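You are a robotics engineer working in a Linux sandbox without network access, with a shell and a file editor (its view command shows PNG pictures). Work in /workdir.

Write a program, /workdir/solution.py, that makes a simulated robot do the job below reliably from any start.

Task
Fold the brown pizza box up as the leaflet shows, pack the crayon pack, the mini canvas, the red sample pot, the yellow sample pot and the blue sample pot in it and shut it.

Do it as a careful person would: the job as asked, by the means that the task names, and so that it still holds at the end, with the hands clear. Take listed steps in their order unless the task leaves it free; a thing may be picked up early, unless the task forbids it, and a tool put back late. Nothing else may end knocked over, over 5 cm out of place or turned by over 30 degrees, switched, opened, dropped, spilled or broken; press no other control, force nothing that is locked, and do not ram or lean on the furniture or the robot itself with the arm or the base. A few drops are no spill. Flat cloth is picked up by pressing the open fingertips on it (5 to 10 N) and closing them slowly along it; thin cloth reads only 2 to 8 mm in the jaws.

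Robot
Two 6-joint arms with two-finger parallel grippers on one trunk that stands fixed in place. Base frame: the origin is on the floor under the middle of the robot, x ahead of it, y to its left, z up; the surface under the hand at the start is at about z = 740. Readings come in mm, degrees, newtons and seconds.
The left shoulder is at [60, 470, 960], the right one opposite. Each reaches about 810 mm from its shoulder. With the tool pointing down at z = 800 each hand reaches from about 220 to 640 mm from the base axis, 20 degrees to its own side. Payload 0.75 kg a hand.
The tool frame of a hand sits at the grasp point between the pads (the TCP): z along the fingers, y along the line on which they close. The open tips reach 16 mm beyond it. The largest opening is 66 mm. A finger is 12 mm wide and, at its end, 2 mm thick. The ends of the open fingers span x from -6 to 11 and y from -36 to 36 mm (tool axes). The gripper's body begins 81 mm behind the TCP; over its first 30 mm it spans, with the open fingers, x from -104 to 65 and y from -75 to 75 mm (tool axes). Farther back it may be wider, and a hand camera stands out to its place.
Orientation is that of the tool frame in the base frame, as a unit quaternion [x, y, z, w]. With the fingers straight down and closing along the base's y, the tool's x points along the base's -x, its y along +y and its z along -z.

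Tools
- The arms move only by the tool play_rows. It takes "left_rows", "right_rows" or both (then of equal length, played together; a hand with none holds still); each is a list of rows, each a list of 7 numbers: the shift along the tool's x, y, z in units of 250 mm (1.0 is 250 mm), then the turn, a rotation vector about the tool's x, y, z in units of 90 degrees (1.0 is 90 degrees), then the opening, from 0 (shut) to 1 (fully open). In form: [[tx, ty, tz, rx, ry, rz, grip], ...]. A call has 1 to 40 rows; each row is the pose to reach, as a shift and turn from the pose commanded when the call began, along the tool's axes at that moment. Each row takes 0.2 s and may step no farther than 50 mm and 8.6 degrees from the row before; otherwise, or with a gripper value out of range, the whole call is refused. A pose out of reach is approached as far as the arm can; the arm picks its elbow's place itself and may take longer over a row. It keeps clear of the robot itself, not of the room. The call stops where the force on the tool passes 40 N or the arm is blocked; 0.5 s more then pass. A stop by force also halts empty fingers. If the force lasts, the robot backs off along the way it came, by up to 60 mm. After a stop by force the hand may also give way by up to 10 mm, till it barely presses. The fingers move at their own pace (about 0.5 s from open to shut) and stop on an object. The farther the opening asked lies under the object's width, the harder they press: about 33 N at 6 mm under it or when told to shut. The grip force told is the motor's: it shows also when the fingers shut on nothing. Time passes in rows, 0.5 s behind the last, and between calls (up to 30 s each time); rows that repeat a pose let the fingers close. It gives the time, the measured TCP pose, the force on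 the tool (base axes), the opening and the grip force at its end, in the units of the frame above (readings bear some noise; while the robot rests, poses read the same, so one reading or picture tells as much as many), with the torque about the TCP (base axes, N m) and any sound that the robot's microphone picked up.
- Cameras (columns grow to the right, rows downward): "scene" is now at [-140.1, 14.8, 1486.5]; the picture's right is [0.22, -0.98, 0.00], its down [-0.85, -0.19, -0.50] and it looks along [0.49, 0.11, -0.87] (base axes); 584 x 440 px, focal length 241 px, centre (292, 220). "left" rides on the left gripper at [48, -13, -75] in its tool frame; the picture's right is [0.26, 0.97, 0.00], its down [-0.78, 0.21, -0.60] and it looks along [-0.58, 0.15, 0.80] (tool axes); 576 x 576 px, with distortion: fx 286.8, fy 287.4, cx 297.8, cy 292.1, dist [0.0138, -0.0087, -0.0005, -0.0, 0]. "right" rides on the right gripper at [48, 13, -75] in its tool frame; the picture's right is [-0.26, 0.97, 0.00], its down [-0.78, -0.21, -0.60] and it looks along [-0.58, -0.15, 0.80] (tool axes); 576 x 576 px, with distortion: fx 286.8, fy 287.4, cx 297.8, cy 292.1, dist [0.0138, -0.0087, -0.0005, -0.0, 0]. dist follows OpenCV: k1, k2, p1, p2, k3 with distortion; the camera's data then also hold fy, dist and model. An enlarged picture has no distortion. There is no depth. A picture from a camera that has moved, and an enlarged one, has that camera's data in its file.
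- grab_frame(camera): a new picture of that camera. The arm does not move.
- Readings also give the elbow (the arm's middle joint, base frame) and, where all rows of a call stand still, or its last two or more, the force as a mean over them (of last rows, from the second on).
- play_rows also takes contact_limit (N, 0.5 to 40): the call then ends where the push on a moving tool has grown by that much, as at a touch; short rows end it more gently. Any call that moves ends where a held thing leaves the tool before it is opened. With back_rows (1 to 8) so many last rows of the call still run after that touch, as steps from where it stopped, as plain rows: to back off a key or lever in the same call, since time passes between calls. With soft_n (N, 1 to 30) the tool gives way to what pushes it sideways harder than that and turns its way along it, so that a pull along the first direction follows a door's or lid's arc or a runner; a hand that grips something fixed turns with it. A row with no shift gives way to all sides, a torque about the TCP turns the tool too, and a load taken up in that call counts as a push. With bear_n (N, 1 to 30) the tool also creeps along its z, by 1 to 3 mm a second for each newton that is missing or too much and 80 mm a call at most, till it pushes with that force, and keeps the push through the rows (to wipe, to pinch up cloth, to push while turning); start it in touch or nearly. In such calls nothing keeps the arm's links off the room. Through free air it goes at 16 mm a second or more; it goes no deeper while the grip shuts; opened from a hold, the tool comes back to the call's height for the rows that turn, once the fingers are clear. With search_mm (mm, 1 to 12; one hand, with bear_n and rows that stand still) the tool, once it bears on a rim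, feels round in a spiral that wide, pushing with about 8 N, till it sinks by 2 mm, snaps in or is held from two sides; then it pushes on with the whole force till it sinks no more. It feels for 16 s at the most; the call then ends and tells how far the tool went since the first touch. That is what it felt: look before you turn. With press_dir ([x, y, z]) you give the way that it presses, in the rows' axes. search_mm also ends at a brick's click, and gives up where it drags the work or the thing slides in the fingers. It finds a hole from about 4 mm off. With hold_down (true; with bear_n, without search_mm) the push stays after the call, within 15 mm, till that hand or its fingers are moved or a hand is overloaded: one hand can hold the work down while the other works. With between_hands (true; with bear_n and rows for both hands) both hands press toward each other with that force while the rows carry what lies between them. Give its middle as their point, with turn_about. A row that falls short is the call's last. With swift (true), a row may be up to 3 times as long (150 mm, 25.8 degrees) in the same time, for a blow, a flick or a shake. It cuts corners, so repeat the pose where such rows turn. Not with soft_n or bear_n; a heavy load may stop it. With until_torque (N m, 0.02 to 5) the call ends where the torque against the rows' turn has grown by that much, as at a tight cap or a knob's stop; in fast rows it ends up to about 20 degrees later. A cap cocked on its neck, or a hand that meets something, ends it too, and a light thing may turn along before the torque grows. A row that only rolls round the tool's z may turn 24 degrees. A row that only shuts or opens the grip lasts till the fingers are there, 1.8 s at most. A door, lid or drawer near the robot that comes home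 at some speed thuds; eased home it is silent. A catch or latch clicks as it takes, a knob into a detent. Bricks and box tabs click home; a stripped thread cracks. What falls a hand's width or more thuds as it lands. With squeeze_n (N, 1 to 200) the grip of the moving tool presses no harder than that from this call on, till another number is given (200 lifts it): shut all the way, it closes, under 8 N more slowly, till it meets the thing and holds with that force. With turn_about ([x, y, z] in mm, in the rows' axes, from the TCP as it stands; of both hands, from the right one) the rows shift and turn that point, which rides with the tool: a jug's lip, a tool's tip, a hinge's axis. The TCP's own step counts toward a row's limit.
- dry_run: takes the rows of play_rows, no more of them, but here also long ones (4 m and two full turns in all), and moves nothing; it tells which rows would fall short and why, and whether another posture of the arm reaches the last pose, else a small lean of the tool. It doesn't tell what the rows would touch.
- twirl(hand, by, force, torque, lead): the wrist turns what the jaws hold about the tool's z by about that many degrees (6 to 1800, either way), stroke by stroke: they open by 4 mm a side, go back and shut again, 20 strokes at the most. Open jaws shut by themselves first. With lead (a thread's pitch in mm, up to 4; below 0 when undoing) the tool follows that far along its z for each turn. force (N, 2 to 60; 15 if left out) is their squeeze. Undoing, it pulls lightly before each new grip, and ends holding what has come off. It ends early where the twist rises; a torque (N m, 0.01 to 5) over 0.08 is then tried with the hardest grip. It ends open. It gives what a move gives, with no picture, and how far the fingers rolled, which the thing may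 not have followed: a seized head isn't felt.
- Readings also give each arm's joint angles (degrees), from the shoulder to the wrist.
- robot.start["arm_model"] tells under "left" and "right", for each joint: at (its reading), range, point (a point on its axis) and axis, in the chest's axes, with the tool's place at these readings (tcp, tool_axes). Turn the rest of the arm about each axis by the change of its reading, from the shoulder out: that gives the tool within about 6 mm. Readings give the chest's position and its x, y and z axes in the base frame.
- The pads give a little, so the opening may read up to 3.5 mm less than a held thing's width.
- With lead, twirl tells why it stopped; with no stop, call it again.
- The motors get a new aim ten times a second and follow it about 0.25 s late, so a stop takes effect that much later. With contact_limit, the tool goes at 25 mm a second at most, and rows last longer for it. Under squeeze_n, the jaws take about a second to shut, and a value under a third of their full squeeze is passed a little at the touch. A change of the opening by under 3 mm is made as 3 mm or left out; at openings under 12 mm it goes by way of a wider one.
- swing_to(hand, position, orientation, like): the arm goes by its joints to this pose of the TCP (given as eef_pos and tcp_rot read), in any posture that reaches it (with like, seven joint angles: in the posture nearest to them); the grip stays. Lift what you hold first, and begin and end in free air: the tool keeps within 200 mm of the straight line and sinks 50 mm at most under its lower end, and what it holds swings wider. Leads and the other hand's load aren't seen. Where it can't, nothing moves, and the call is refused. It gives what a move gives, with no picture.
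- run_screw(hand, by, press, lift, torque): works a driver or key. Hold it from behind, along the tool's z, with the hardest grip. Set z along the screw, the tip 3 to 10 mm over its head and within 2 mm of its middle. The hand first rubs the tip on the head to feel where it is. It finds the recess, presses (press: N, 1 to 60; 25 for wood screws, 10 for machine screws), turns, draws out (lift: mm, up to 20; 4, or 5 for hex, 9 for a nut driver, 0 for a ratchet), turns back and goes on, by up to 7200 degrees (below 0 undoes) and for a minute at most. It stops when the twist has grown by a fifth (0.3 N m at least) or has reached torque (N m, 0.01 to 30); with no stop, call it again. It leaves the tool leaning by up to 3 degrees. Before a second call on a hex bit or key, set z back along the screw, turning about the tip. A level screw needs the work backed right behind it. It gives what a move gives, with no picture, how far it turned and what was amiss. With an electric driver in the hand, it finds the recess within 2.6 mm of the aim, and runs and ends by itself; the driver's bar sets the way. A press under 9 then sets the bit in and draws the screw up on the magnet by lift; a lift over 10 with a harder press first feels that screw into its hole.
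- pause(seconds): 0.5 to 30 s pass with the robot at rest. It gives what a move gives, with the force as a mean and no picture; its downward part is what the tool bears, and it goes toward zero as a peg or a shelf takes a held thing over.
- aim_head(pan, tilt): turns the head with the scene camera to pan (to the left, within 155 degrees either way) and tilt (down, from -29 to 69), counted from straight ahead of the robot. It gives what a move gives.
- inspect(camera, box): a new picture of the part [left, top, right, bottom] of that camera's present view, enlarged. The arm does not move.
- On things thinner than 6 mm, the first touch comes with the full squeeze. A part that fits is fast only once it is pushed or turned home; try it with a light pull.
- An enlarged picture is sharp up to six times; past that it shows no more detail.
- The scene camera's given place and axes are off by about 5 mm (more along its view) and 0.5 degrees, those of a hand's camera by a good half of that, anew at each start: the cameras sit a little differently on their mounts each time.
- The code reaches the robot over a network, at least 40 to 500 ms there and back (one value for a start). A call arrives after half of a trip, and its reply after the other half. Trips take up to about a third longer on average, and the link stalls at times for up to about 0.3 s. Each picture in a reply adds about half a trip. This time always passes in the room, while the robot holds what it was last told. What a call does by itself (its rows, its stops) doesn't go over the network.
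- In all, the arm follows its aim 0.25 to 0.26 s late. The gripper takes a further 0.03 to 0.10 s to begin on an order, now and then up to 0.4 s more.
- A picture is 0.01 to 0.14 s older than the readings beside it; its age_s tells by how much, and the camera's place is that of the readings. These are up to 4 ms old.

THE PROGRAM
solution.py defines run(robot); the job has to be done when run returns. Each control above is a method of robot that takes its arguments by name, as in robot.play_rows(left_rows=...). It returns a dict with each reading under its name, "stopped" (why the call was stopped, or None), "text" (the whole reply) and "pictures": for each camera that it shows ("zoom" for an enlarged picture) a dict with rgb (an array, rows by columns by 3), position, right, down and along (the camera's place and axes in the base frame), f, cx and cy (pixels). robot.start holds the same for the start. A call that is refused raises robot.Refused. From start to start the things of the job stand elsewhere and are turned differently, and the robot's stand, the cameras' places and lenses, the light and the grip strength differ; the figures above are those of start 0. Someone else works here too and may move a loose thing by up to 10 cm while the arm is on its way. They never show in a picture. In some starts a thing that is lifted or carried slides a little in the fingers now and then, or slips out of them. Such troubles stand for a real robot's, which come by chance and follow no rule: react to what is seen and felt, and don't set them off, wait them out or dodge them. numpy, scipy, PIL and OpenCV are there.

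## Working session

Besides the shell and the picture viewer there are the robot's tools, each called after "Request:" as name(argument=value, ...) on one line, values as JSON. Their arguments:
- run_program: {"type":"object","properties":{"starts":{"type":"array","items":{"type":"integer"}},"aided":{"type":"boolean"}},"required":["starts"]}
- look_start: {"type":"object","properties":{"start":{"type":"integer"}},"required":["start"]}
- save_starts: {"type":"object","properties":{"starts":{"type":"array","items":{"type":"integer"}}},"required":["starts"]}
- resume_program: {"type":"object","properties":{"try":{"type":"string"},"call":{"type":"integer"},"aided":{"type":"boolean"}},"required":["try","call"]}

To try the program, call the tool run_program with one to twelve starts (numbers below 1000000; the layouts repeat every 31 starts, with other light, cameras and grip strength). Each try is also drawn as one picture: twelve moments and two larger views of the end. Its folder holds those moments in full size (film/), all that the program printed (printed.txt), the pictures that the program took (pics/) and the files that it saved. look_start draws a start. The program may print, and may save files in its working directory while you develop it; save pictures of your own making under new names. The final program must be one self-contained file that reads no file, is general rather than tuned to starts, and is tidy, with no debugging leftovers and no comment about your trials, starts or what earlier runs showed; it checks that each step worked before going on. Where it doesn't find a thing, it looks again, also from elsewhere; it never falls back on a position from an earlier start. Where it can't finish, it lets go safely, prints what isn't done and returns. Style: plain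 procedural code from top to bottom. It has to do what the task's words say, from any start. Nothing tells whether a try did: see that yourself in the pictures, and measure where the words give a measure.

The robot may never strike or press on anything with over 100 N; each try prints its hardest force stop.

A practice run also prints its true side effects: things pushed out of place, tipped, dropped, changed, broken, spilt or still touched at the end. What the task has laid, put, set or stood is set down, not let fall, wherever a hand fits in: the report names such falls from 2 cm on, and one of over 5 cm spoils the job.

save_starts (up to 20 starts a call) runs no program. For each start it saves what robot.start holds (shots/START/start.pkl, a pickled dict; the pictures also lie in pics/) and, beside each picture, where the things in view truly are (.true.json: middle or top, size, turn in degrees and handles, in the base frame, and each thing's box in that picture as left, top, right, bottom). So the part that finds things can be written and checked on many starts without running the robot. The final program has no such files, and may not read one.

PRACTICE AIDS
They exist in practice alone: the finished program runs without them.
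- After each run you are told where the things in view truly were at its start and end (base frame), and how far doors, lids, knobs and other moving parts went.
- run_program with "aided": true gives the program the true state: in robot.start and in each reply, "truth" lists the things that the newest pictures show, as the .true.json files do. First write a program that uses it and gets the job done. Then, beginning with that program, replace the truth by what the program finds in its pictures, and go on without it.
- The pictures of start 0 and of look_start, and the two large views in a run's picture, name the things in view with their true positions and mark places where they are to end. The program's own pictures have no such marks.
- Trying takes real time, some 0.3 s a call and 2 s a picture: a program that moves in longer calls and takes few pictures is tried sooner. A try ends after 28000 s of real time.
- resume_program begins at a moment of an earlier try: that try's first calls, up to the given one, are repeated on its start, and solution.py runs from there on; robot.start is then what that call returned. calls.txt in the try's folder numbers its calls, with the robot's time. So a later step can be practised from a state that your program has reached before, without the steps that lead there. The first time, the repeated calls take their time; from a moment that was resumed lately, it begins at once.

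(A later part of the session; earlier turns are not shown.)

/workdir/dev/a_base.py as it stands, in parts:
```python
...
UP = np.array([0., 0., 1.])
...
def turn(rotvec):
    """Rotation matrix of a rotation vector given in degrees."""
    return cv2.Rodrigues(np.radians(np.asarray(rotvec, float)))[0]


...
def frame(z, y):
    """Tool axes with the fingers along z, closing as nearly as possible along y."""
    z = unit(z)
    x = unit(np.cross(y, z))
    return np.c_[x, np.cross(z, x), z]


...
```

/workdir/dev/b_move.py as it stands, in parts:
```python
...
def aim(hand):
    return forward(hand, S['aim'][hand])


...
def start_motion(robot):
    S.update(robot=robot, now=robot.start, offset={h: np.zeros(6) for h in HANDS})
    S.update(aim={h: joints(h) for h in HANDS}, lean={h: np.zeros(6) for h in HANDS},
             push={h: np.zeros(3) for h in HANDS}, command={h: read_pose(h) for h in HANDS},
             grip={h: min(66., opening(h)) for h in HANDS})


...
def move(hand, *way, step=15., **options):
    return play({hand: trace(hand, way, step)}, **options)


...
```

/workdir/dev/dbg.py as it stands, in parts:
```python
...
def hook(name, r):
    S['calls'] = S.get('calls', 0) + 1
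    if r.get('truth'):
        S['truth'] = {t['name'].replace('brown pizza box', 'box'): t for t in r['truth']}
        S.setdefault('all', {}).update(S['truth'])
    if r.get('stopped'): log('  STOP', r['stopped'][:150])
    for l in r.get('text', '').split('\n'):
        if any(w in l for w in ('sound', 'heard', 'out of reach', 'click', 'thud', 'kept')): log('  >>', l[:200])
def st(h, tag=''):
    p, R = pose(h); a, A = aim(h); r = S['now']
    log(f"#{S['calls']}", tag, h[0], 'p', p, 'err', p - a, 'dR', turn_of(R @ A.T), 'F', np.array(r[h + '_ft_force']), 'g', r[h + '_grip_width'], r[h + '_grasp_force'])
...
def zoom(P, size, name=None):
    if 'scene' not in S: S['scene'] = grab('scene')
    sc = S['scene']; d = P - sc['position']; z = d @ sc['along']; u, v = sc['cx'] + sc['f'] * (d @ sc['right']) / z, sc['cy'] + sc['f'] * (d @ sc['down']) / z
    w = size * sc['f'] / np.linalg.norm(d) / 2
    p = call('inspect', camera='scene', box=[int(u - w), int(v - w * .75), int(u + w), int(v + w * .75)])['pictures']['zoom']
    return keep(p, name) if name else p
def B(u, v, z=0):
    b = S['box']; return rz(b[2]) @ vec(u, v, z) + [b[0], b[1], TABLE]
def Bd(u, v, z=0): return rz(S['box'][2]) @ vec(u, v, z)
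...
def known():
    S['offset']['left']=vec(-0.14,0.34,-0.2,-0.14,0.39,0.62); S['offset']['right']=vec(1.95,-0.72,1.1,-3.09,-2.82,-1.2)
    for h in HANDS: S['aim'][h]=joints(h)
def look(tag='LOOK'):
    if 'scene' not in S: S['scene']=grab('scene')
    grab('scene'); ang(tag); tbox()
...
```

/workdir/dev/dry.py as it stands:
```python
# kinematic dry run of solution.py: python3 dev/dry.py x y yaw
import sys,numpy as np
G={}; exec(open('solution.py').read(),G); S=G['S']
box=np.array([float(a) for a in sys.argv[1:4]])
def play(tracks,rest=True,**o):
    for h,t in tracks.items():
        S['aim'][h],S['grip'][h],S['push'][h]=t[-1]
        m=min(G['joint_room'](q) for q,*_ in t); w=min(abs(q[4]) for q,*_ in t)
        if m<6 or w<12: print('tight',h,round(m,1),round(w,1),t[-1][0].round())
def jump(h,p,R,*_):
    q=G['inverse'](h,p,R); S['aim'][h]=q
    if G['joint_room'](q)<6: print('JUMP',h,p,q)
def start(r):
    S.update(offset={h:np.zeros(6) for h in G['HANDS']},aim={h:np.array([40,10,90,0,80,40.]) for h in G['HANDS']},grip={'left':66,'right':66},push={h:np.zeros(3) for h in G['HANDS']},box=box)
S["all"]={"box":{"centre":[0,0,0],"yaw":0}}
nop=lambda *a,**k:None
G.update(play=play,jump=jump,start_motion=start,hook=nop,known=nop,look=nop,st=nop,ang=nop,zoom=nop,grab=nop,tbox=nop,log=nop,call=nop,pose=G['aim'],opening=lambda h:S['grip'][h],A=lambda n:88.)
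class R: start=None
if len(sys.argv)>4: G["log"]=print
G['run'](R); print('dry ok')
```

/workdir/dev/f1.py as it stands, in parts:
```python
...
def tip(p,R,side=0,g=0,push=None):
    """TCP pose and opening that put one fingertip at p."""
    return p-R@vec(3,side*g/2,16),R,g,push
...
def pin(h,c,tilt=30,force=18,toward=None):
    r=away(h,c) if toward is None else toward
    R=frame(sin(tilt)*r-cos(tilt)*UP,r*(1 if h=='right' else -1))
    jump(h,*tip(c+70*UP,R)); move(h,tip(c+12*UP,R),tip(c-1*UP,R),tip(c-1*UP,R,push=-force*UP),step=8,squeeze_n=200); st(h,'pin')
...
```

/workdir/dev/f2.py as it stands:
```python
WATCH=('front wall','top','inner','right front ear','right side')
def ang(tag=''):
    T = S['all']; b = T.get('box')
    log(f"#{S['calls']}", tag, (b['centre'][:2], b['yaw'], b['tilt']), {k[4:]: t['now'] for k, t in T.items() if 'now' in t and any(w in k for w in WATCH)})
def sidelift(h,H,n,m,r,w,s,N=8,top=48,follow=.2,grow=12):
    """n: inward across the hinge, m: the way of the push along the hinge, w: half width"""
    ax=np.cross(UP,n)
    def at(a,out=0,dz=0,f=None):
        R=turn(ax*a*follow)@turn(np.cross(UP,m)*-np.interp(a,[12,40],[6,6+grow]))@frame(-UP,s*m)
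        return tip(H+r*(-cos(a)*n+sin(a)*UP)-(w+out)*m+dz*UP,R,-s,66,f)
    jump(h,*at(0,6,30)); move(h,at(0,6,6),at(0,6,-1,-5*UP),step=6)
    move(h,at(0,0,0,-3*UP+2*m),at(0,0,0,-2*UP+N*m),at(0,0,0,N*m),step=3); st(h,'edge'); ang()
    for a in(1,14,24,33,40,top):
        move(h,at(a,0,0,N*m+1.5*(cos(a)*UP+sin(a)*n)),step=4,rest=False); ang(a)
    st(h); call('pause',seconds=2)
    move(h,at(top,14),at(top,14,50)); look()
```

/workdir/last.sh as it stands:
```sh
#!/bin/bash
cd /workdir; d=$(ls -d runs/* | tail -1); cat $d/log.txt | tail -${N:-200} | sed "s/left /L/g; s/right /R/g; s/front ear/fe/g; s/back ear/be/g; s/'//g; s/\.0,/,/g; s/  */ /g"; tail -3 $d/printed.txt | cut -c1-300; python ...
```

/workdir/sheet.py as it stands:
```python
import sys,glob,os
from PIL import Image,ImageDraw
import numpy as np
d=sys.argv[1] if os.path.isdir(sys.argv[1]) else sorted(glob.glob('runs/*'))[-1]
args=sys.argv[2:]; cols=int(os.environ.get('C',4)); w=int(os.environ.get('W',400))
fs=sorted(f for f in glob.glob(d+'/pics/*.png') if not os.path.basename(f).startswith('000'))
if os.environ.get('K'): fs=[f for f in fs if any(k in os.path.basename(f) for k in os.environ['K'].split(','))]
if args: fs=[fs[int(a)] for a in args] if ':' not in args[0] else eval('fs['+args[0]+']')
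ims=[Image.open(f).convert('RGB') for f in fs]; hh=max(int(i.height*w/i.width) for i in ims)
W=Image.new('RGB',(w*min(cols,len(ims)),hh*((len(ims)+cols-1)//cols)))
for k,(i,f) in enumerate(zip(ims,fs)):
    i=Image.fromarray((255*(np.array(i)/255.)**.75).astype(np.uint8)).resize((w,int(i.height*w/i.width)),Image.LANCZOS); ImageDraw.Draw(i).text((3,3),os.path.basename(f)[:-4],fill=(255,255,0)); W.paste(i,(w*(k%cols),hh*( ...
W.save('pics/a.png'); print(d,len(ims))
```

```bash
cd /workdir; K=zoom C=2 W=500 ./last.sh | sed 's/Lside: 84.5, //'
```

```text
#3 LOOK ([383, 92.0], -9, 0) {Rside: 84.2, front wall: 0.1, wall top: -0, inner wall: -0, Rfe: 89.0}
#7 pin l p [378.3 39.3 753. ] err [ 0.5 -0.8 0.1] dR [-0.1 0.2 0.1] F [ 1.9 -0.5 27.4] g 0.0 25.5
#8 LOOK ([382, 94.0], -9, 0) {Rside: 84.2, front wall: 0.1, wall top: -0, inner wall: -0, Rfe: 88.9}
#11 edge r p [299.5 -75.1 759.9] err [-0.2 -0.2 0.5] dR [-0.3 0.3 0.2] F [-8.1 1. 1.4] g 66.0 1.4
#11 ([381, 94.0], -9, 0) {Rside: 84.2, front wall: 0.1, wall top: -0, inner wall: -0, Rfe: 88.9}
#12 1 ([381, 94.0], -9, 0) {Rside: 84.2, front wall: 0.5, wall top: -0, inner wall: -0, Rfe: 88.9}
#13 14 ([381, 94.0], -8, 0) {Rside: 84.2, front wall: 11.9, wall top: 2.9, inner wall: 2, Rfe: 88.9}
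#14 24 ([381, 94.0], -8, 0) {Rside: 84.2, front wall: 22.5, wall top: 4.2, inner wall: 3.1, Rfe: 88.9}
#15 33 ([381, 94.0], -8, 0) {Rside: 84.2, front wall: 32.8, wall top: 4.2, inner wall: 3.2, Rfe: 88.9}
#16 40 ([381, 94.0], -8, 0) {Rside: 84.2, front wall: 8.2, wall top: 0.5, inner wall: 0.7, Rfe: 88.9}
#17 48 ([381, 94.0], -8, 0) {Rside: 84.2, front wall: 8.2, wall top: 0.5, inner wall: 0.7, Rfe: 88.9}
#17 r p [314.5 -45.5 833.2] err [14.3 -4.3 3.2] dR [ 0.1 -1.1 -1. ] F [-2.6 -5. 0.3] g 65.7 0.1
#20 LOOK ([381, 95.0], -8, 0) {Rside: 84.2, front wall: 8.2, wall top: 0.5, inner wall: 0.7, Rfe: 88.9}
#23 pin l p [391.1 150.6 753.9] err [-0.8 -0.2 0.4] dR [ 0. 0.2 -0.1] F [-5.5 2.9 22.1] g 0.0 26.2
#24 LOOK ([382, 94.0], -8, 0) {Rside: 84.2, front wall: 8.3, wall top: 0.5, inner wall: 0.7, Rfe: 88.9}
#27 (-97, 16, 66, 40) ([382, 94.0], -8, 0) {Rside: 84.2, front wall: 11.9, wall top: 0.8, inner wall: 0.8, Rfe: 88.9}
#28 (-85, 38, 66, 40) ([382, 94.0], -8, 0) {Rside: 84.2, front wall: 23.1, wall top: 4, inner wall: 3.5, Rfe: 88.9}
#29 (-62, 55, 66, 40) ([382, 94.0], -8, 0) {Rside: 84.2, front wall: 37.8, wall top: 6.5, inner wall: 5.7, Rfe: 88.8}
#30 (-35, 52, 66, 30) ([382, 94.0], -8, 0) {Rside: 84.2, front wall: 54.2, wall top: 3.7, inner wall: 2.6, Rfe: 88.8}
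#31 (-2, 40, 66, 15) ([382, 94.0], -8, 0) {Rside: 84.2, front wall: 86.7, wall top: 0.9, inner wall: 0.9, Rfe: 89.1}
#34 LOOK ([382, 94.0], -8, 0) {Rside: 84.2, front wall: 45.4, wall top: 1.3, inner wall: 1.4, Rfe: 89.0}
#36 (-55, 62, 0, 20) ([382, 94.0], -8, 0) {Rside: 84.2, front wall: 59.1, wall top: 1.8, inner wall: 1.8, Rfe: 89.0}
#37 (-30, 74, 0, 20) ([382, 94.0], -8, 0) {Rside: 84.2, front wall: 73.2, wall top: 2.7, inner wall: 2.5, Rfe: 89.0}
#38 (0, 80, 10, 20) ([382, 94.0], -8, 0) {Rside: 84.2, front wall: 89.3, wall top: 3.7, inner wall: 3.3, Rfe: 89.5}
#39 (16, 78, 30, 20) ([382, 94.0], -8, 0) {Rside: 84, front wall: 92.1, wall top: 15.6, inner wall: 12.8, Rfe: 108.1}
#39 r p [371.2 -5.5 831.1] err [-0.1 -1.8 3.2] dR [ 0.1 -0. -0.1] F [-2.1 -4.6 1. ] g 30.1 0.1
#40 (29, 68, 50, 20) ([382, 94.0], -8, 0) {Rside: 82.8, front wall: 92, wall top: 42.5, inner wall: 13, Rfe: 103.9}
#40 r p [372. 0.7 821.1] err [0.2 0.8 6.6] dR [ 0.6 -0.2 -0.2] F [-3.2 -4.9 1.6] g 49.9 0.2
#41 (37, 54, 60, 20) ([382, 94.0], -8, 0) {Rside: 83.2, front wall: 91.9, wall top: 50.7, inner wall: 28.1, Rfe: 103.6}
#41 r p [372.8 3.6 806.7] err [0.6 0.3 7.9] dR [ 0.6 -0.3 0.1] F [-2.5 -3.7 2.4] g 59.5 0.1
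#42 (36, 36, 52, 15) ([382, 94.0], -8, 0) {Rside: 85.9, front wall: 91, wall top: 39.9, inner wall: 63.1, Rfe: 99.8}
#42 r p [374.8 10. 796.8] err [ 2.1 3.4 12.1] dR [ 1.3 -0.6 -0. ] F [-3.7 -3.8 5.5] g 52.4 0.0
#43 (28, 24, 38, 10) ([382, 94.0], -8, 0) {Rside: 87.1, front wall: 88.7, wall top: 60.2, inner wall: 78, Rfe: 90.1}
#43 r p [373.3 8. 781.3] err [0.6 1.6 4.9] dR [ 0.6 -0.3 -0. ] F [2. 4.2 1.8] g 37.8 0.3
#44 (17, 16, 24, 5) ([382, 94.0], -8, 0) {Rside: 87.4, front wall: 89.1, wall top: 58.1, inner wall: 101.5, Rfe: 89.5}
#44 r p [372. 4.2 775.5] err [-0.3 0.7 4.6] dR [ 0.3 -0.1 -0.2] F [-1.6 -2.5 -1. ] g 24.8 1.2
#45 (11, 14, 14, 0) ([382, 94.0], -8, 0) {Rside: 87.9, front wall: 89.5, wall top: 58.2, inner wall: 110.9, Rfe: 89.6}
#45 r p [372.9 4.9 774.6] err [0.5 1. 4.6] dR [ 0.6 -0.2 0.1] F [-5.1 -5.6 -0.7] g 14.6 0.6
#46 (5, 14, 3, 0) ([383, 94.0], -8, 0) {Rside: 88.4, front wall: 90.2, wall top: 60, inner wall: 119.8, Rfe: 89.8}
#46 r p [373.5 3.4 775.1] err [1.2 0. 5.1] dR [ 0.5 -0.2 0. ] F [-2.7 -5.4 -0.3] g 5.6 11.0
#50 LOOK ([383, 94.0], -8, 0) {Rside: 86.3, front wall: 51.7, wall top: 32.3, inner wall: 65.2, Rfe: 88.7}
runs/038_start1 3
309 623.9 s inspect
```

```bash
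cd /workdir; cat > dev/e10.py <<'E'
def run(robot):
    start_motion(robot); hook('',robot.start); known(); look()
    jump('left',aim('left')[0]+60*UP,aim('left')[1])
    h='right'; s=1
    pin('left',B(0,50),force=18,tilt=25,toward=Bd(0,-1)); look(); H=B(0,-94.6); n=Bd(0,1)
    ax=np.cross(UP,n)
    def inn(x,z,g,t,f=None): return tip(H+x*n+z*UP,turn(ax*-t)@frame(-UP,s*n),s,g,f)
    jump(h,*inn(-95,125,0,20)); move(h,inn(-95,125,0,20),inn(-95,55,0,20),inn(-55,62,0,20),inn(-30,74,0,20))
    for w in((0,84,0,20),(16,82,0,20),(26,72,0,20),(24,62,0,20),(16,53,0,20),(6,46,0,20),(22,50,40,20),(36,42,58,20),(28,24,40,10),(17,16,24,5),(11,14,14,0),(5,14,3,0)):
        move(h,inn(*w),step=6); ang(w); st(h)
    zoom(H,300)
    move(h,inn(15,18,25,0)); move(h,inn(15,80,25,0)); look(); zoom(B(0,0),400)
E
./mk.sh dev/a_base.py dev/b_move.py dev/dbg.py dev/f1.py dev/f2.py dev/e10.py;  python3 dev/dry.py 383 92 -9
```

```text
dry ok
```

Request:
resume_program(try="runs/038_start1", call=293, aided=true)

```text
start 1: the program ran to its end; ended at 633 s after 25 calls; force stops 0; side effects: kit box is still touched; picture: runs/039_start1/film.png
truly, at the start (base frame, mm): brown pizza box middle [380.0, 59.0, 741.0], turned -8.0 degrees; crayon pack middle [418.0, -220.0, 748.0], turned -6.0 degrees; brown pizza box inside top [380.0, 60.0, 742.0], turned -8.0 degrees; mini canvas middle [317.0, -277.0, 748.0], turned -21.0 degrees; red sample pot middle [566.0, -125.0, 749.0], turned -114.0 degrees; yellow sample pot middle [537.0, -236.0, 749.0], turned -144.0 degrees; blue sample pot middle [608.0, -263.0, 749.0], turned -45.0 degrees; brown pizza box front wall middle [362.0, -61.0, 741.0], turned to -0.0 degrees (shut 90.0, open 0.0); brown pizza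 box left side middle [264.0, 76.0, 741.0], turned to -0.0 degrees (shut 90.0, open 0.0); brown pizza box wall top middle [358.0, -89.0, 741.0], turned to -0.0 degrees (shut 90.0, open 0.0); brown pizza box left front ear middle [246.0, -44.0, 741.0], turned to -0.0 degrees (shut 90.0, open 0.0); brown pizza box right side middle [495.0, 42.0, 741.0], turned to 0.0 degrees (shut 90.0, open 0.0); brown pizza box inner wall middle [354.0, -116.0, 741.0], turned to -0.0 degrees (shut 90.0, open 0.0); brown pizza box back wall middle [397.0, 178.0, 741.0], turned to -0.0 degrees (shut 90.0, open 0.0); brown pizza box right front ear middle [477.0, -78.0, 741.0], turned to -0.0 degrees (shut 90.0, open 0.0); brown pizza box left back ear middle [282.0, 195.0, 741.0], turned to 0.0 degrees (shut 90.0, open 0.0)
truly, at the end (base frame, mm): brown pizza box middle [382.0, 100.0, 741.0], turned -8.0 degrees; crayon pack middle [418.0, -220.0, 748.0], turned -6.0 degrees; brown pizza box inside top [382.0, 102.0, 742.0], turned -8.0 degrees; mini canvas middle [317.0, -277.0, 748.0], turned -21.0 degrees; red sample pot middle [566.0, -125.0, 749.0], turned -114.0 degrees; yellow sample pot middle [537.0, -236.0, 749.0], turned -144.0 degrees; blue sample pot middle [608.0, -263.0, 749.0], turned -45.0 degrees; brown pizza box inner wall middle [366.0, -18.0, 794.0], turned to 1.6 degrees (shut 90.0, open 0.0); brown pizza box back wall middle [398.0, 220.0, 741.0], turned to 0.1 degrees (shut 90.0, open 0.0); brown pizza box wall top middle [364.0, -35.0, 772.0], turned to 92.7 degrees (shut 90.0, open 0.0); brown pizza box right back ear middle [463.0, 183.0, 772.0], turned to 89.3 degrees (shut 90.0, open 0.0); brown pizza box front wall middle [366.0, -15.0, 755.0], turned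 to 33.2 degrees (shut 90.0, open 0.0); brown pizza box left back ear middle [326.0, 202.0, 772.0], turned to 87.8 degrees (shut 90.0, open 0.0); brown pizza box left front ear middle [303.0, 18.0, 772.0], turned to 90.2 degrees (shut 90.0, open 0.0); brown pizza box right front ear middle [437.0, 0.0, 772.0], turned to 89.3 degrees (shut 90.0, open 0.0); brown pizza box right side middle [477.0, 88.0, 766.0], turned to 77.5 degrees (shut 90.0, open 0.0)
truly, parts that move: brown pizza box front wall turns from 90 (shut) to 0 (open) degrees: -0 at the start, -0 to 93.4 on the way, 33.2 at the end; brown pizza box left side turns from 90 (shut) to 0 (open) degrees: -0 at the start, -0 to 90.5 on the way, 78.6 at the end; brown pizza box wall top turns from 90 (shut) to 0 (open) degrees: -0 at the start, -0 to 158.6 on the way, 92.7 at the end; brown pizza box left front ear turns from 90 (shut) to 0 (open) degrees: -0 at the start, -0 to 128.4 on the way, 90.2 at the end; brown pizza box right side turns from 90 (shut) to 0 (open) degrees: 0 at the start, 0 to 90.6 on the way, 77.5 at the end; brown pizza box inner wall turns from 90 (shut) to 0 (open) degrees: -0 at the start, -2.5 to 13 on the way, 1.6 at the end; brown pizza box back wall turns from 90 (shut) to 0 (open) degrees: -0 at the start, -0 to 0.2 on the way, 0.1 at the end; brown pizza box right front ear turns from 90 (shut) to 0 (open) degrees: -0 at the start, -0 to 128.6 on the way, 89.3 at the end
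```

```bash
cd /workdir; K=zoom C=2 W=500 ./last.sh | sed 's/Lside: 84.5, //'
```

```text
#3 LOOK ([382, 94.0], -8, 0) {inner wall: 1.4, wall top: 1.3, front wall: 45.4, Rside: 84.2, Rfe: 89.0}
#6 pin l p [393.3 149.4 754.1] err [ 0.5 -0.4 0.6] dR [-0.2 -0.1 0.4] F [ 6.2 -3.8 14.9] g 0.0 25.7
#7 LOOK ([380, 96.0], -8, 0) {inner wall: 1.2, wall top: 1.2, front wall: 44.4, Rside: 84.2, Rfe: 88.9}
#10 (0, 84, 0, 20) ([380, 97.0], -8, 0) {inner wall: 3.5, wall top: 3.9, front wall: 88.2, Rside: 84.2, Rfe: 89.4}
#10 r p [369.4 -4.2 837.4] err [ 0.3 -0.7 -1.7] dR [-0.3 0.1 -0. ] F [ 0.3 -0.6 -0.6] g 0.0 25.8
#11 (16, 82, 0, 20) ([380, 97.0], -8, 0) {inner wall: 11.2, wall top: 13.1, front wall: 92.2, Rside: 84, Rfe: 110.1}
#11 r p [372.1 10.1 836.6] err [ 0.8 -2.2 -0.5] dR [-0.2 0.1 -0. ] F [-4.2 -6.2 -0.8] g 0.0 25.6
#12 (26, 72, 0, 20) ([380, 97.0], -8, 0) {inner wall: 13, wall top: 33, front wall: 92.9, Rside: 83.9, Rfe: 116.4}
#12 r p [373.3 21.2 830.5] err [ 0.6 -1. 3.5] dR [ 0.1 -0. -0.2] F [-0.4 -3.4 1. ] g 0.0 25.5
#13 (24, 62, 0, 20) ([380, 97.0], -8, 0) {inner wall: 12.2, wall top: 41.7, front wall: 93.4, Rside: 80.9, Rfe: 110.4}
#13 r p [373.4 23. 825.9] err [1. 2.7 8.9] dR [ 0.9 -0.3 0.1] F [-2.5 -3.5 2.4] g 0.0 25.7
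#14 (16, 53, 0, 20) ([380, 97.0], -8, 0) {inner wall: 12, wall top: 66, front wall: 84.2, Rside: 82.6, Rfe: 95.8}
#14 r p [373.1 16.3 817.9] err [1.8 3.9 9.8] dR [ 1.3 -0.6 -0.1] F [-0.1 -0.9 4. ] g 0.0 26.0
#15 (6, 46, 0, 20) ([380, 97.0], -8, 0) {inner wall: 11.9, wall top: 86.6, front wall: 72.4, Rside: 87.3, Rfe: 89.9}
#15 r p [371. 7.5 812. ] err [ 1.2 5. 10.9] dR [ 1.3 -0.7 0.1] F [2.1 4.5 4.9] g 0.0 25.6
#16 (22, 50, 40, 20) ([380, 97.0], -8, 0) {inner wall: 8.4, wall top: 106.6, front wall: 44.3, Rside: 90.5, Rfe: 88.1}
#16 r p [371.1 3.4 812.1] err [ 1.7 3.7 13.9] dR [ 1.5 -1. -0.2] F [-0.1 0.9 4.9] g 40.0 0.1
#17 (36, 42, 58, 20) ([381, 99.0], -8, 0) {inner wall: -0.7, wall top: 120.1, front wall: 34, Rside: 90.6, Rfe: 95.7}
#17 r p [372.8 7.2 809.2] err [ 2.5 2. 22.1] dR [ 1.2 -0.7 -0.2] F [ -5.6 -12.1 19.4] g 58.6 3.0
#18 (28, 24, 40, 10) ([381, 100.0], -8, 0) {inner wall: -2.5, wall top: 121, front wall: 38.5, Rside: 90.4, Rfe: 128.6}
#18 r p [373.8 8.6 804.7] err [ 3.2 1.2 28.5] dR [ 1.2 -0.7 -0.2] F [ -7.1 -12.6 25. ] g 41.2 6.1
#19 (17, 16, 24, 5) ([382, 100.0], -8, 0) {inner wall: 8.7, wall top: 158.6, front wall: 20.8, Rside: 77.7, Rfe: 123.0}
#19 r p [372.1 4.6 774.5] err [ 1.8 -1. 3.6] dR [ 0.2 -0.3 0. ] F [-0.5 -2.4 0.1] g 23.6 0.0
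#20 (11, 14, 14, 0) ([382, 100.0], -8, 0) {inner wall: 8, wall top: 158.5, front wall: 20.2, Rside: 77.7, Rfe: 122.0}
#20 r p [370.3 6.4 774.1] err [-0. 0.6 4.1] dR [ 0.2 -0.3 -0. ] F [-1.6 -2.1 0.4] g 13.9 0.0
#21 (5, 14, 3, 0) ([382, 100.0], -8, 0) {inner wall: 7.8, wall top: 158.6, front wall: 20, Rside: 77.7, Rfe: 122.0}
#21 r p [369.3 5.4 772.1] err [-1. 0.1 2.1] dR [ 0.1 -0.1 -0.1] F [-2.6 -3. -0.2] g 1.9 0.0
#25 LOOK ([382, 100.0], -8, 0) {inner wall: 1.6, wall top: 92.7, front wall: 33.2, Rside: 77.5, Rfe: 89.3}
runs/039_start1 2
318 633.4 s inspect
```

```bash
cd /workdir && ls && ls dev runs | head -100 && cat mk.sh last.sh && cat dev/a_base.py dev/b_move.py
```

```text
dev
last.sh
mk.sh
pics
runs
sheet.py
shots
solution.py
start0
stats.py
dev:
a_base.py
b_move.py
cal.pkl
dbg.py
dims.py
dry.py
e1.py
e10.py
e2.py
e3.py
e4.py
e5.py
e6.py
e7.py
e8.py
e9.py
f1.py
f2.py
flat.py
kin.py
lib0.py
poses.npy
rect.py
t1.py
t2.py
t3.py
t4.py
t5.py
t6.py
t7.py
t8.py

runs:
002_start1
004_start0
005_start0
006_start1
006_start10
007_start1
008_start16
009_start1
010_start1
011_start1
012_start1
013_start1
014_start1
015_start1
016_start1
017_start1
018_start1
019_start1
020_start1
021_start1
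022_start1
023_start1
024_start1
025_start1
026_start1
027_start1
028_start1
029_start1
030_start1
031_start1
032_start1
033_start1
034_start1
035_start1
036_start1
037_start1
038_start1
039_start1
#!/bin/bash
cd /workdir; cat "$@" > solution.py; python3 -c "import ast;ast.parse(open('/workdir/solution.py').read())"
#!/bin/bash
cd /workdir; d=$(ls -d runs/* | tail -1); cat $d/log.txt | tail -${N:-200} | sed "s/left /L/g; s/right /R/g; s/front ear/fe/g; s/back ear/be/g; s/'//g; s/\.0,/,/g; s/  */ /g"; tail -3 $d/printed.txt | cut -c1-300; python3 sheet.py $d "$@" 2>/dev/null; tail -1 $d/calls.txt
import time
import cv2
import numpy as np
from scipy.spatial.transform import Rotation

HANDS = ('left', 'right')
SIDE = {'left': -1, 'right': 1}
TABLE = 740.0
UP = np.array([0., 0., 1.])
DOWN = np.diag([-1., 1., -1.])
S = {}


class GiveUp(Exception):
    """A step cannot be done."""


# ---------------------------------------------------------------- geometry

def vec(*a):
    return np.array(a, float)


def unit(v):
    v = np.asarray(v, float)
    return v / np.linalg.norm(v)


def turn(rotvec):
    """Rotation matrix of a rotation vector given in degrees."""
    return cv2.Rodrigues(np.radians(np.asarray(rotvec, float)))[0]


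def turn_of(R):
    return np.degrees(Rotation.from_matrix(R).as_rotvec())


def rx(a):
    c, s = np.cos(np.radians(a)), np.sin(np.radians(a))
    return np.array([[1, 0, 0], [0, c, -s], [0, s, c]])


def ry(a):
    c, s = np.cos(np.radians(a)), np.sin(np.radians(a))
    return np.array([[c, 0, s], [0, 1, 0], [-s, 0, c]])


def rz(a):
    c, s = np.cos(np.radians(a)), np.sin(np.radians(a))
    return np.array([[c, -s, 0], [s, c, 0], [0, 0, 1]])


def heading(v):
    return np.degrees(np.arctan2(v[1], v[0]))


def wrap(a):
    return (a + 180) % 360 - 180


def frame(z, y):
    """Tool axes with the fingers along z, closing as nearly as possible along y."""
    z = unit(z)
    x = unit(np.cross(y, z))
    return np.c_[x, np.cross(z, x), z]


# ---------------------------------------------------------------- arm model

LIMITS = np.array([[-175, 175], [-104, 70], [2, 178], [-175, 175], [-105, 126], [-175, 175]], float)
FLANGE = np.array([[0, 0, 1], [0, 1, 0], [-1, 0, 0.]])
STIFFNESS = vec(2.6, 3.5, 5.5, 1.3, 2.4, 1.0)
UPPER_ARM, FOREARM, HAND = vec(60, 0, 300), 300., 200.


def shoulder(hand):
    return vec(60, -470 * SIDE[hand], 960)


def chain(hand, q):
    """A point and the axis of each joint, and the TCP's place and axes."""
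    s, sh = SIDE[hand], shoulder(hand)
    R1 = rz(s * q[0])
    R2 = R1 @ ry(q[1])
    R3 = R2 @ ry(q[2] - 90)
    R4 = R3 @ rx(s * q[3])
    R5 = R4 @ ry(q[4])
    R6 = R5 @ rx(s * q[5])
    elbow = sh + R2 @ UPPER_ARM
    wrist = elbow + R3[:, 0] * FOREARM
    axes = np.array([s * UP, R1[:, 1], R1[:, 1], s * R3[:, 0], R4[:, 1], s * R5[:, 0]])
    return np.array([sh, sh, elbow, wrist, wrist, wrist]), axes, wrist + HAND * R6[:, 0], R6 @ FLANGE


def forward(hand, q):
    return chain(hand, q)[2:]


def inverse(hand, p, R, flip=False):
    """Joint angles (elbow up) for a TCP pose, or None beyond the arm's length."""
    s = SIDE[hand]
    d = p - HAND * R[:, 2] - shoulder(hand)
    r, a = np.hypot(d[0], d[1]), np.linalg.norm(UPPER_ARM)
    far = np.hypot(r, d[2])
    c = (a * a + far * far - FOREARM ** 2) / (2 * a * far)
    if abs(c) > 1:
        return None
    rise = np.arctan2(d[2], r) + np.arccos(c)
    q1 = np.degrees(np.arctan2(UPPER_ARM[2], UPPER_ARM[0]) - rise)
    pitch = -np.degrees(np.arctan2(d[2] - a * np.sin(rise), r - a * np.cos(rise)))
    M = (rz(heading(d)) @ ry(pitch)).T @ R @ FLANGE.T
    f = -1 if flip else 1
    return vec(s * heading(d), q1, pitch - q1 + 90,
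               s * np.degrees(np.arctan2(f * M[1, 0], -f * M[2, 0])),
               f * np.degrees(np.arccos(np.clip(M[0, 0], -1, 1))),
               s * np.degrees(np.arctan2(f * M[0, 1], f * M[0, 2])))


def joint_room(q):
    return -99. if q is None else min((q - LIMITS[:, 0]).min(), (LIMITS[:, 1] - q).min())


def friction_band(hand, q):
    """Middle and half width of the lead that the command needs over each joint to move it."""
    points, axes, p, R = chain(hand, q)
    lever = -np.cross(p - 120 * R[:, 2] - points, UP)
    lever = (lever * axes).sum(1) / 300
    middle = vec(0, -0.13 - 0.90 * lever[1], -0.2 * lever[2], -2.4 * lever[3], -0.07 - 1.2 * lever[4], 0)
    return middle, vec(0.18, 0.62 + 0.34 * abs(lever[1]), 0.42, 0.2, 0.27, 0.2)


# ---------------------------------------------------------------- motion

def call(name, **args):
    reply = getattr(S['robot'], name)(**args)
    if 'left_eef_pos' in reply:
        S['now'] = reply
    hook(name, reply)
    return reply


def read_pose(hand):
    now = S['now']
    return np.array(now[hand + '_eef_pos'], float), Rotation.from_quat(now[hand + '_tcp_rot']).as_matrix()


def read_joints(hand):
    return np.delete(np.array(S['now'][hand + '_joint angles'], float), 2)


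def joints(hand):
    """The joint angles as they are believed truly to be."""
    return read_joints(hand) + S['offset'][hand]


def pose(hand):
    return forward(hand, joints(hand))


def aim(hand):
    return forward(hand, S['aim'][hand])


def opening(hand):
    return S['now'][hand + '_grip_width']


def start_motion(robot):
    S.update(robot=robot, now=robot.start, offset={h: np.zeros(6) for h in HANDS})
    S.update(aim={h: joints(h) for h in HANDS}, lean={h: np.zeros(6) for h in HANDS},
             push={h: np.zeros(3) for h in HANDS}, command={h: read_pose(h) for h in HANDS},
             grip={h: min(66., opening(h)) for h in HANDS})


def command_for(hand, q, lean, push=np.zeros(3)):
    """The pose to command so that the joints stand at q while the fingertips exert the push."""
    middle, half = friction_band(hand, q)
    points, axes, p, R = chain(hand, q)
    torque = (np.cross(p + 16 * R[:, 2] - points, push) * axes).sum(1) / 1000
    return forward(hand, q - S['offset'][hand] + middle + half * lean + torque / STIFFNESS)


def trace(hand, way, step=15.):
    """Joint angles, openings and pushes along straight lines through (place, axes, opening, push) points."""
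    q, grip, push = S['aim'][hand], S['grip'][hand], S['push'][hand]
    p0, R0 = forward(hand, q)
    steps = []
    for point in way:
        p, R, g, f = [old if new is None else new
                      for old, new in zip((p0, R0, grip, np.zeros(3)), tuple(point) + (None,) * 3)]
        swing = turn_of(R0.T @ R)
        n = max(1, int(np.ceil(max(np.linalg.norm(p - p0) / step, np.linalg.norm(swing) / min(5.5, step / 2.5),
                                   np.linalg.norm(f - push) / 6) - 1e-6)))
        for t in np.arange(1, n + 1) / n:
            new = inverse(hand, p0 + t * (p - p0), R0 @ turn(t * swing), q[4] < 0)
            if joint_room(new) < 0 or abs(new - q).max() > 40:
                raise GiveUp('the %s arm cannot follow its way' % hand)
            q = new
            steps.append((q, grip + t * (g - grip), push + t * (f - push)))
        p0, R0, grip, push = p, R, g, f
    return steps


def play(tracks, rest=True, **options):
    """Play joint tracks, leading each joint by its friction. Returns why it was stopped, if it was."""
    length = max(len(t) for t in tracks.values())
    poses = {}
    for hand, track in tracks.items():
        q, lean = S['aim'][hand], S['lean'][hand]
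        track = track + [track[-1]] * (length - len(track) + (2 if rest else 0))
        poses[hand] = []
        for i, (new, grip, push) in enumerate(track):
            lean = np.clip(lean + (new - q) / 0.12, -1, 1) * (i < length + 1)
            q = new
            poses[hand].append(command_for(hand, q, lean, push) + (grip, q, lean, push))
    for first in range(0, len(poses[hand]), 40):
        args = {}
        for hand in tracks:
            p0, R0 = S['command'][hand]
            args[hand + '_rows'] = [np.r_[R0.T @ (p - p0) / 250, turn_of(R0.T @ R) / 90, np.clip(g / 66, 0, 1)].tolist()
                                    for p, R, g, *_ in poses[hand][first:first + 40]]
        reply = call('play_rows', **args, **options)
        for hand in tracks:
            p, R, S['grip'][hand], S['aim'][hand], S['lean'][hand], S['push'][hand] = poses[hand][first:first + 40][-1]
            S['command'][hand] = p, R
            if reply['stopped']:
                S['command'][hand], S['aim'][hand] = read_pose(hand), joints(hand)
                S['lean'][hand], S['push'][hand] = np.zeros(6), np.zeros(3)
        if reply['stopped']:
            return reply['stopped']
    return None


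def move(hand, *way, step=15., **options):
    return play({hand: trace(hand, way, step)}, **options)


def jump(hand, p, R, *_):
    """A free move by the joints, which also fixes the commanded pose anew."""
    q = inverse(hand, p, R)
    place, axes = command_for(hand, q, np.zeros(6))
    call('swing_to', hand=hand, position=place.tolist(), orientation=Rotation.from_matrix(axes).as_quat().tolist(),
         like=np.insert(q - S['offset'][hand], 2, 0).tolist())
    S['command'][hand], S['aim'][hand] = (place, axes), q
    S['lean'][hand], S['push'][hand] = np.zeros(6), np.zeros(3)
```

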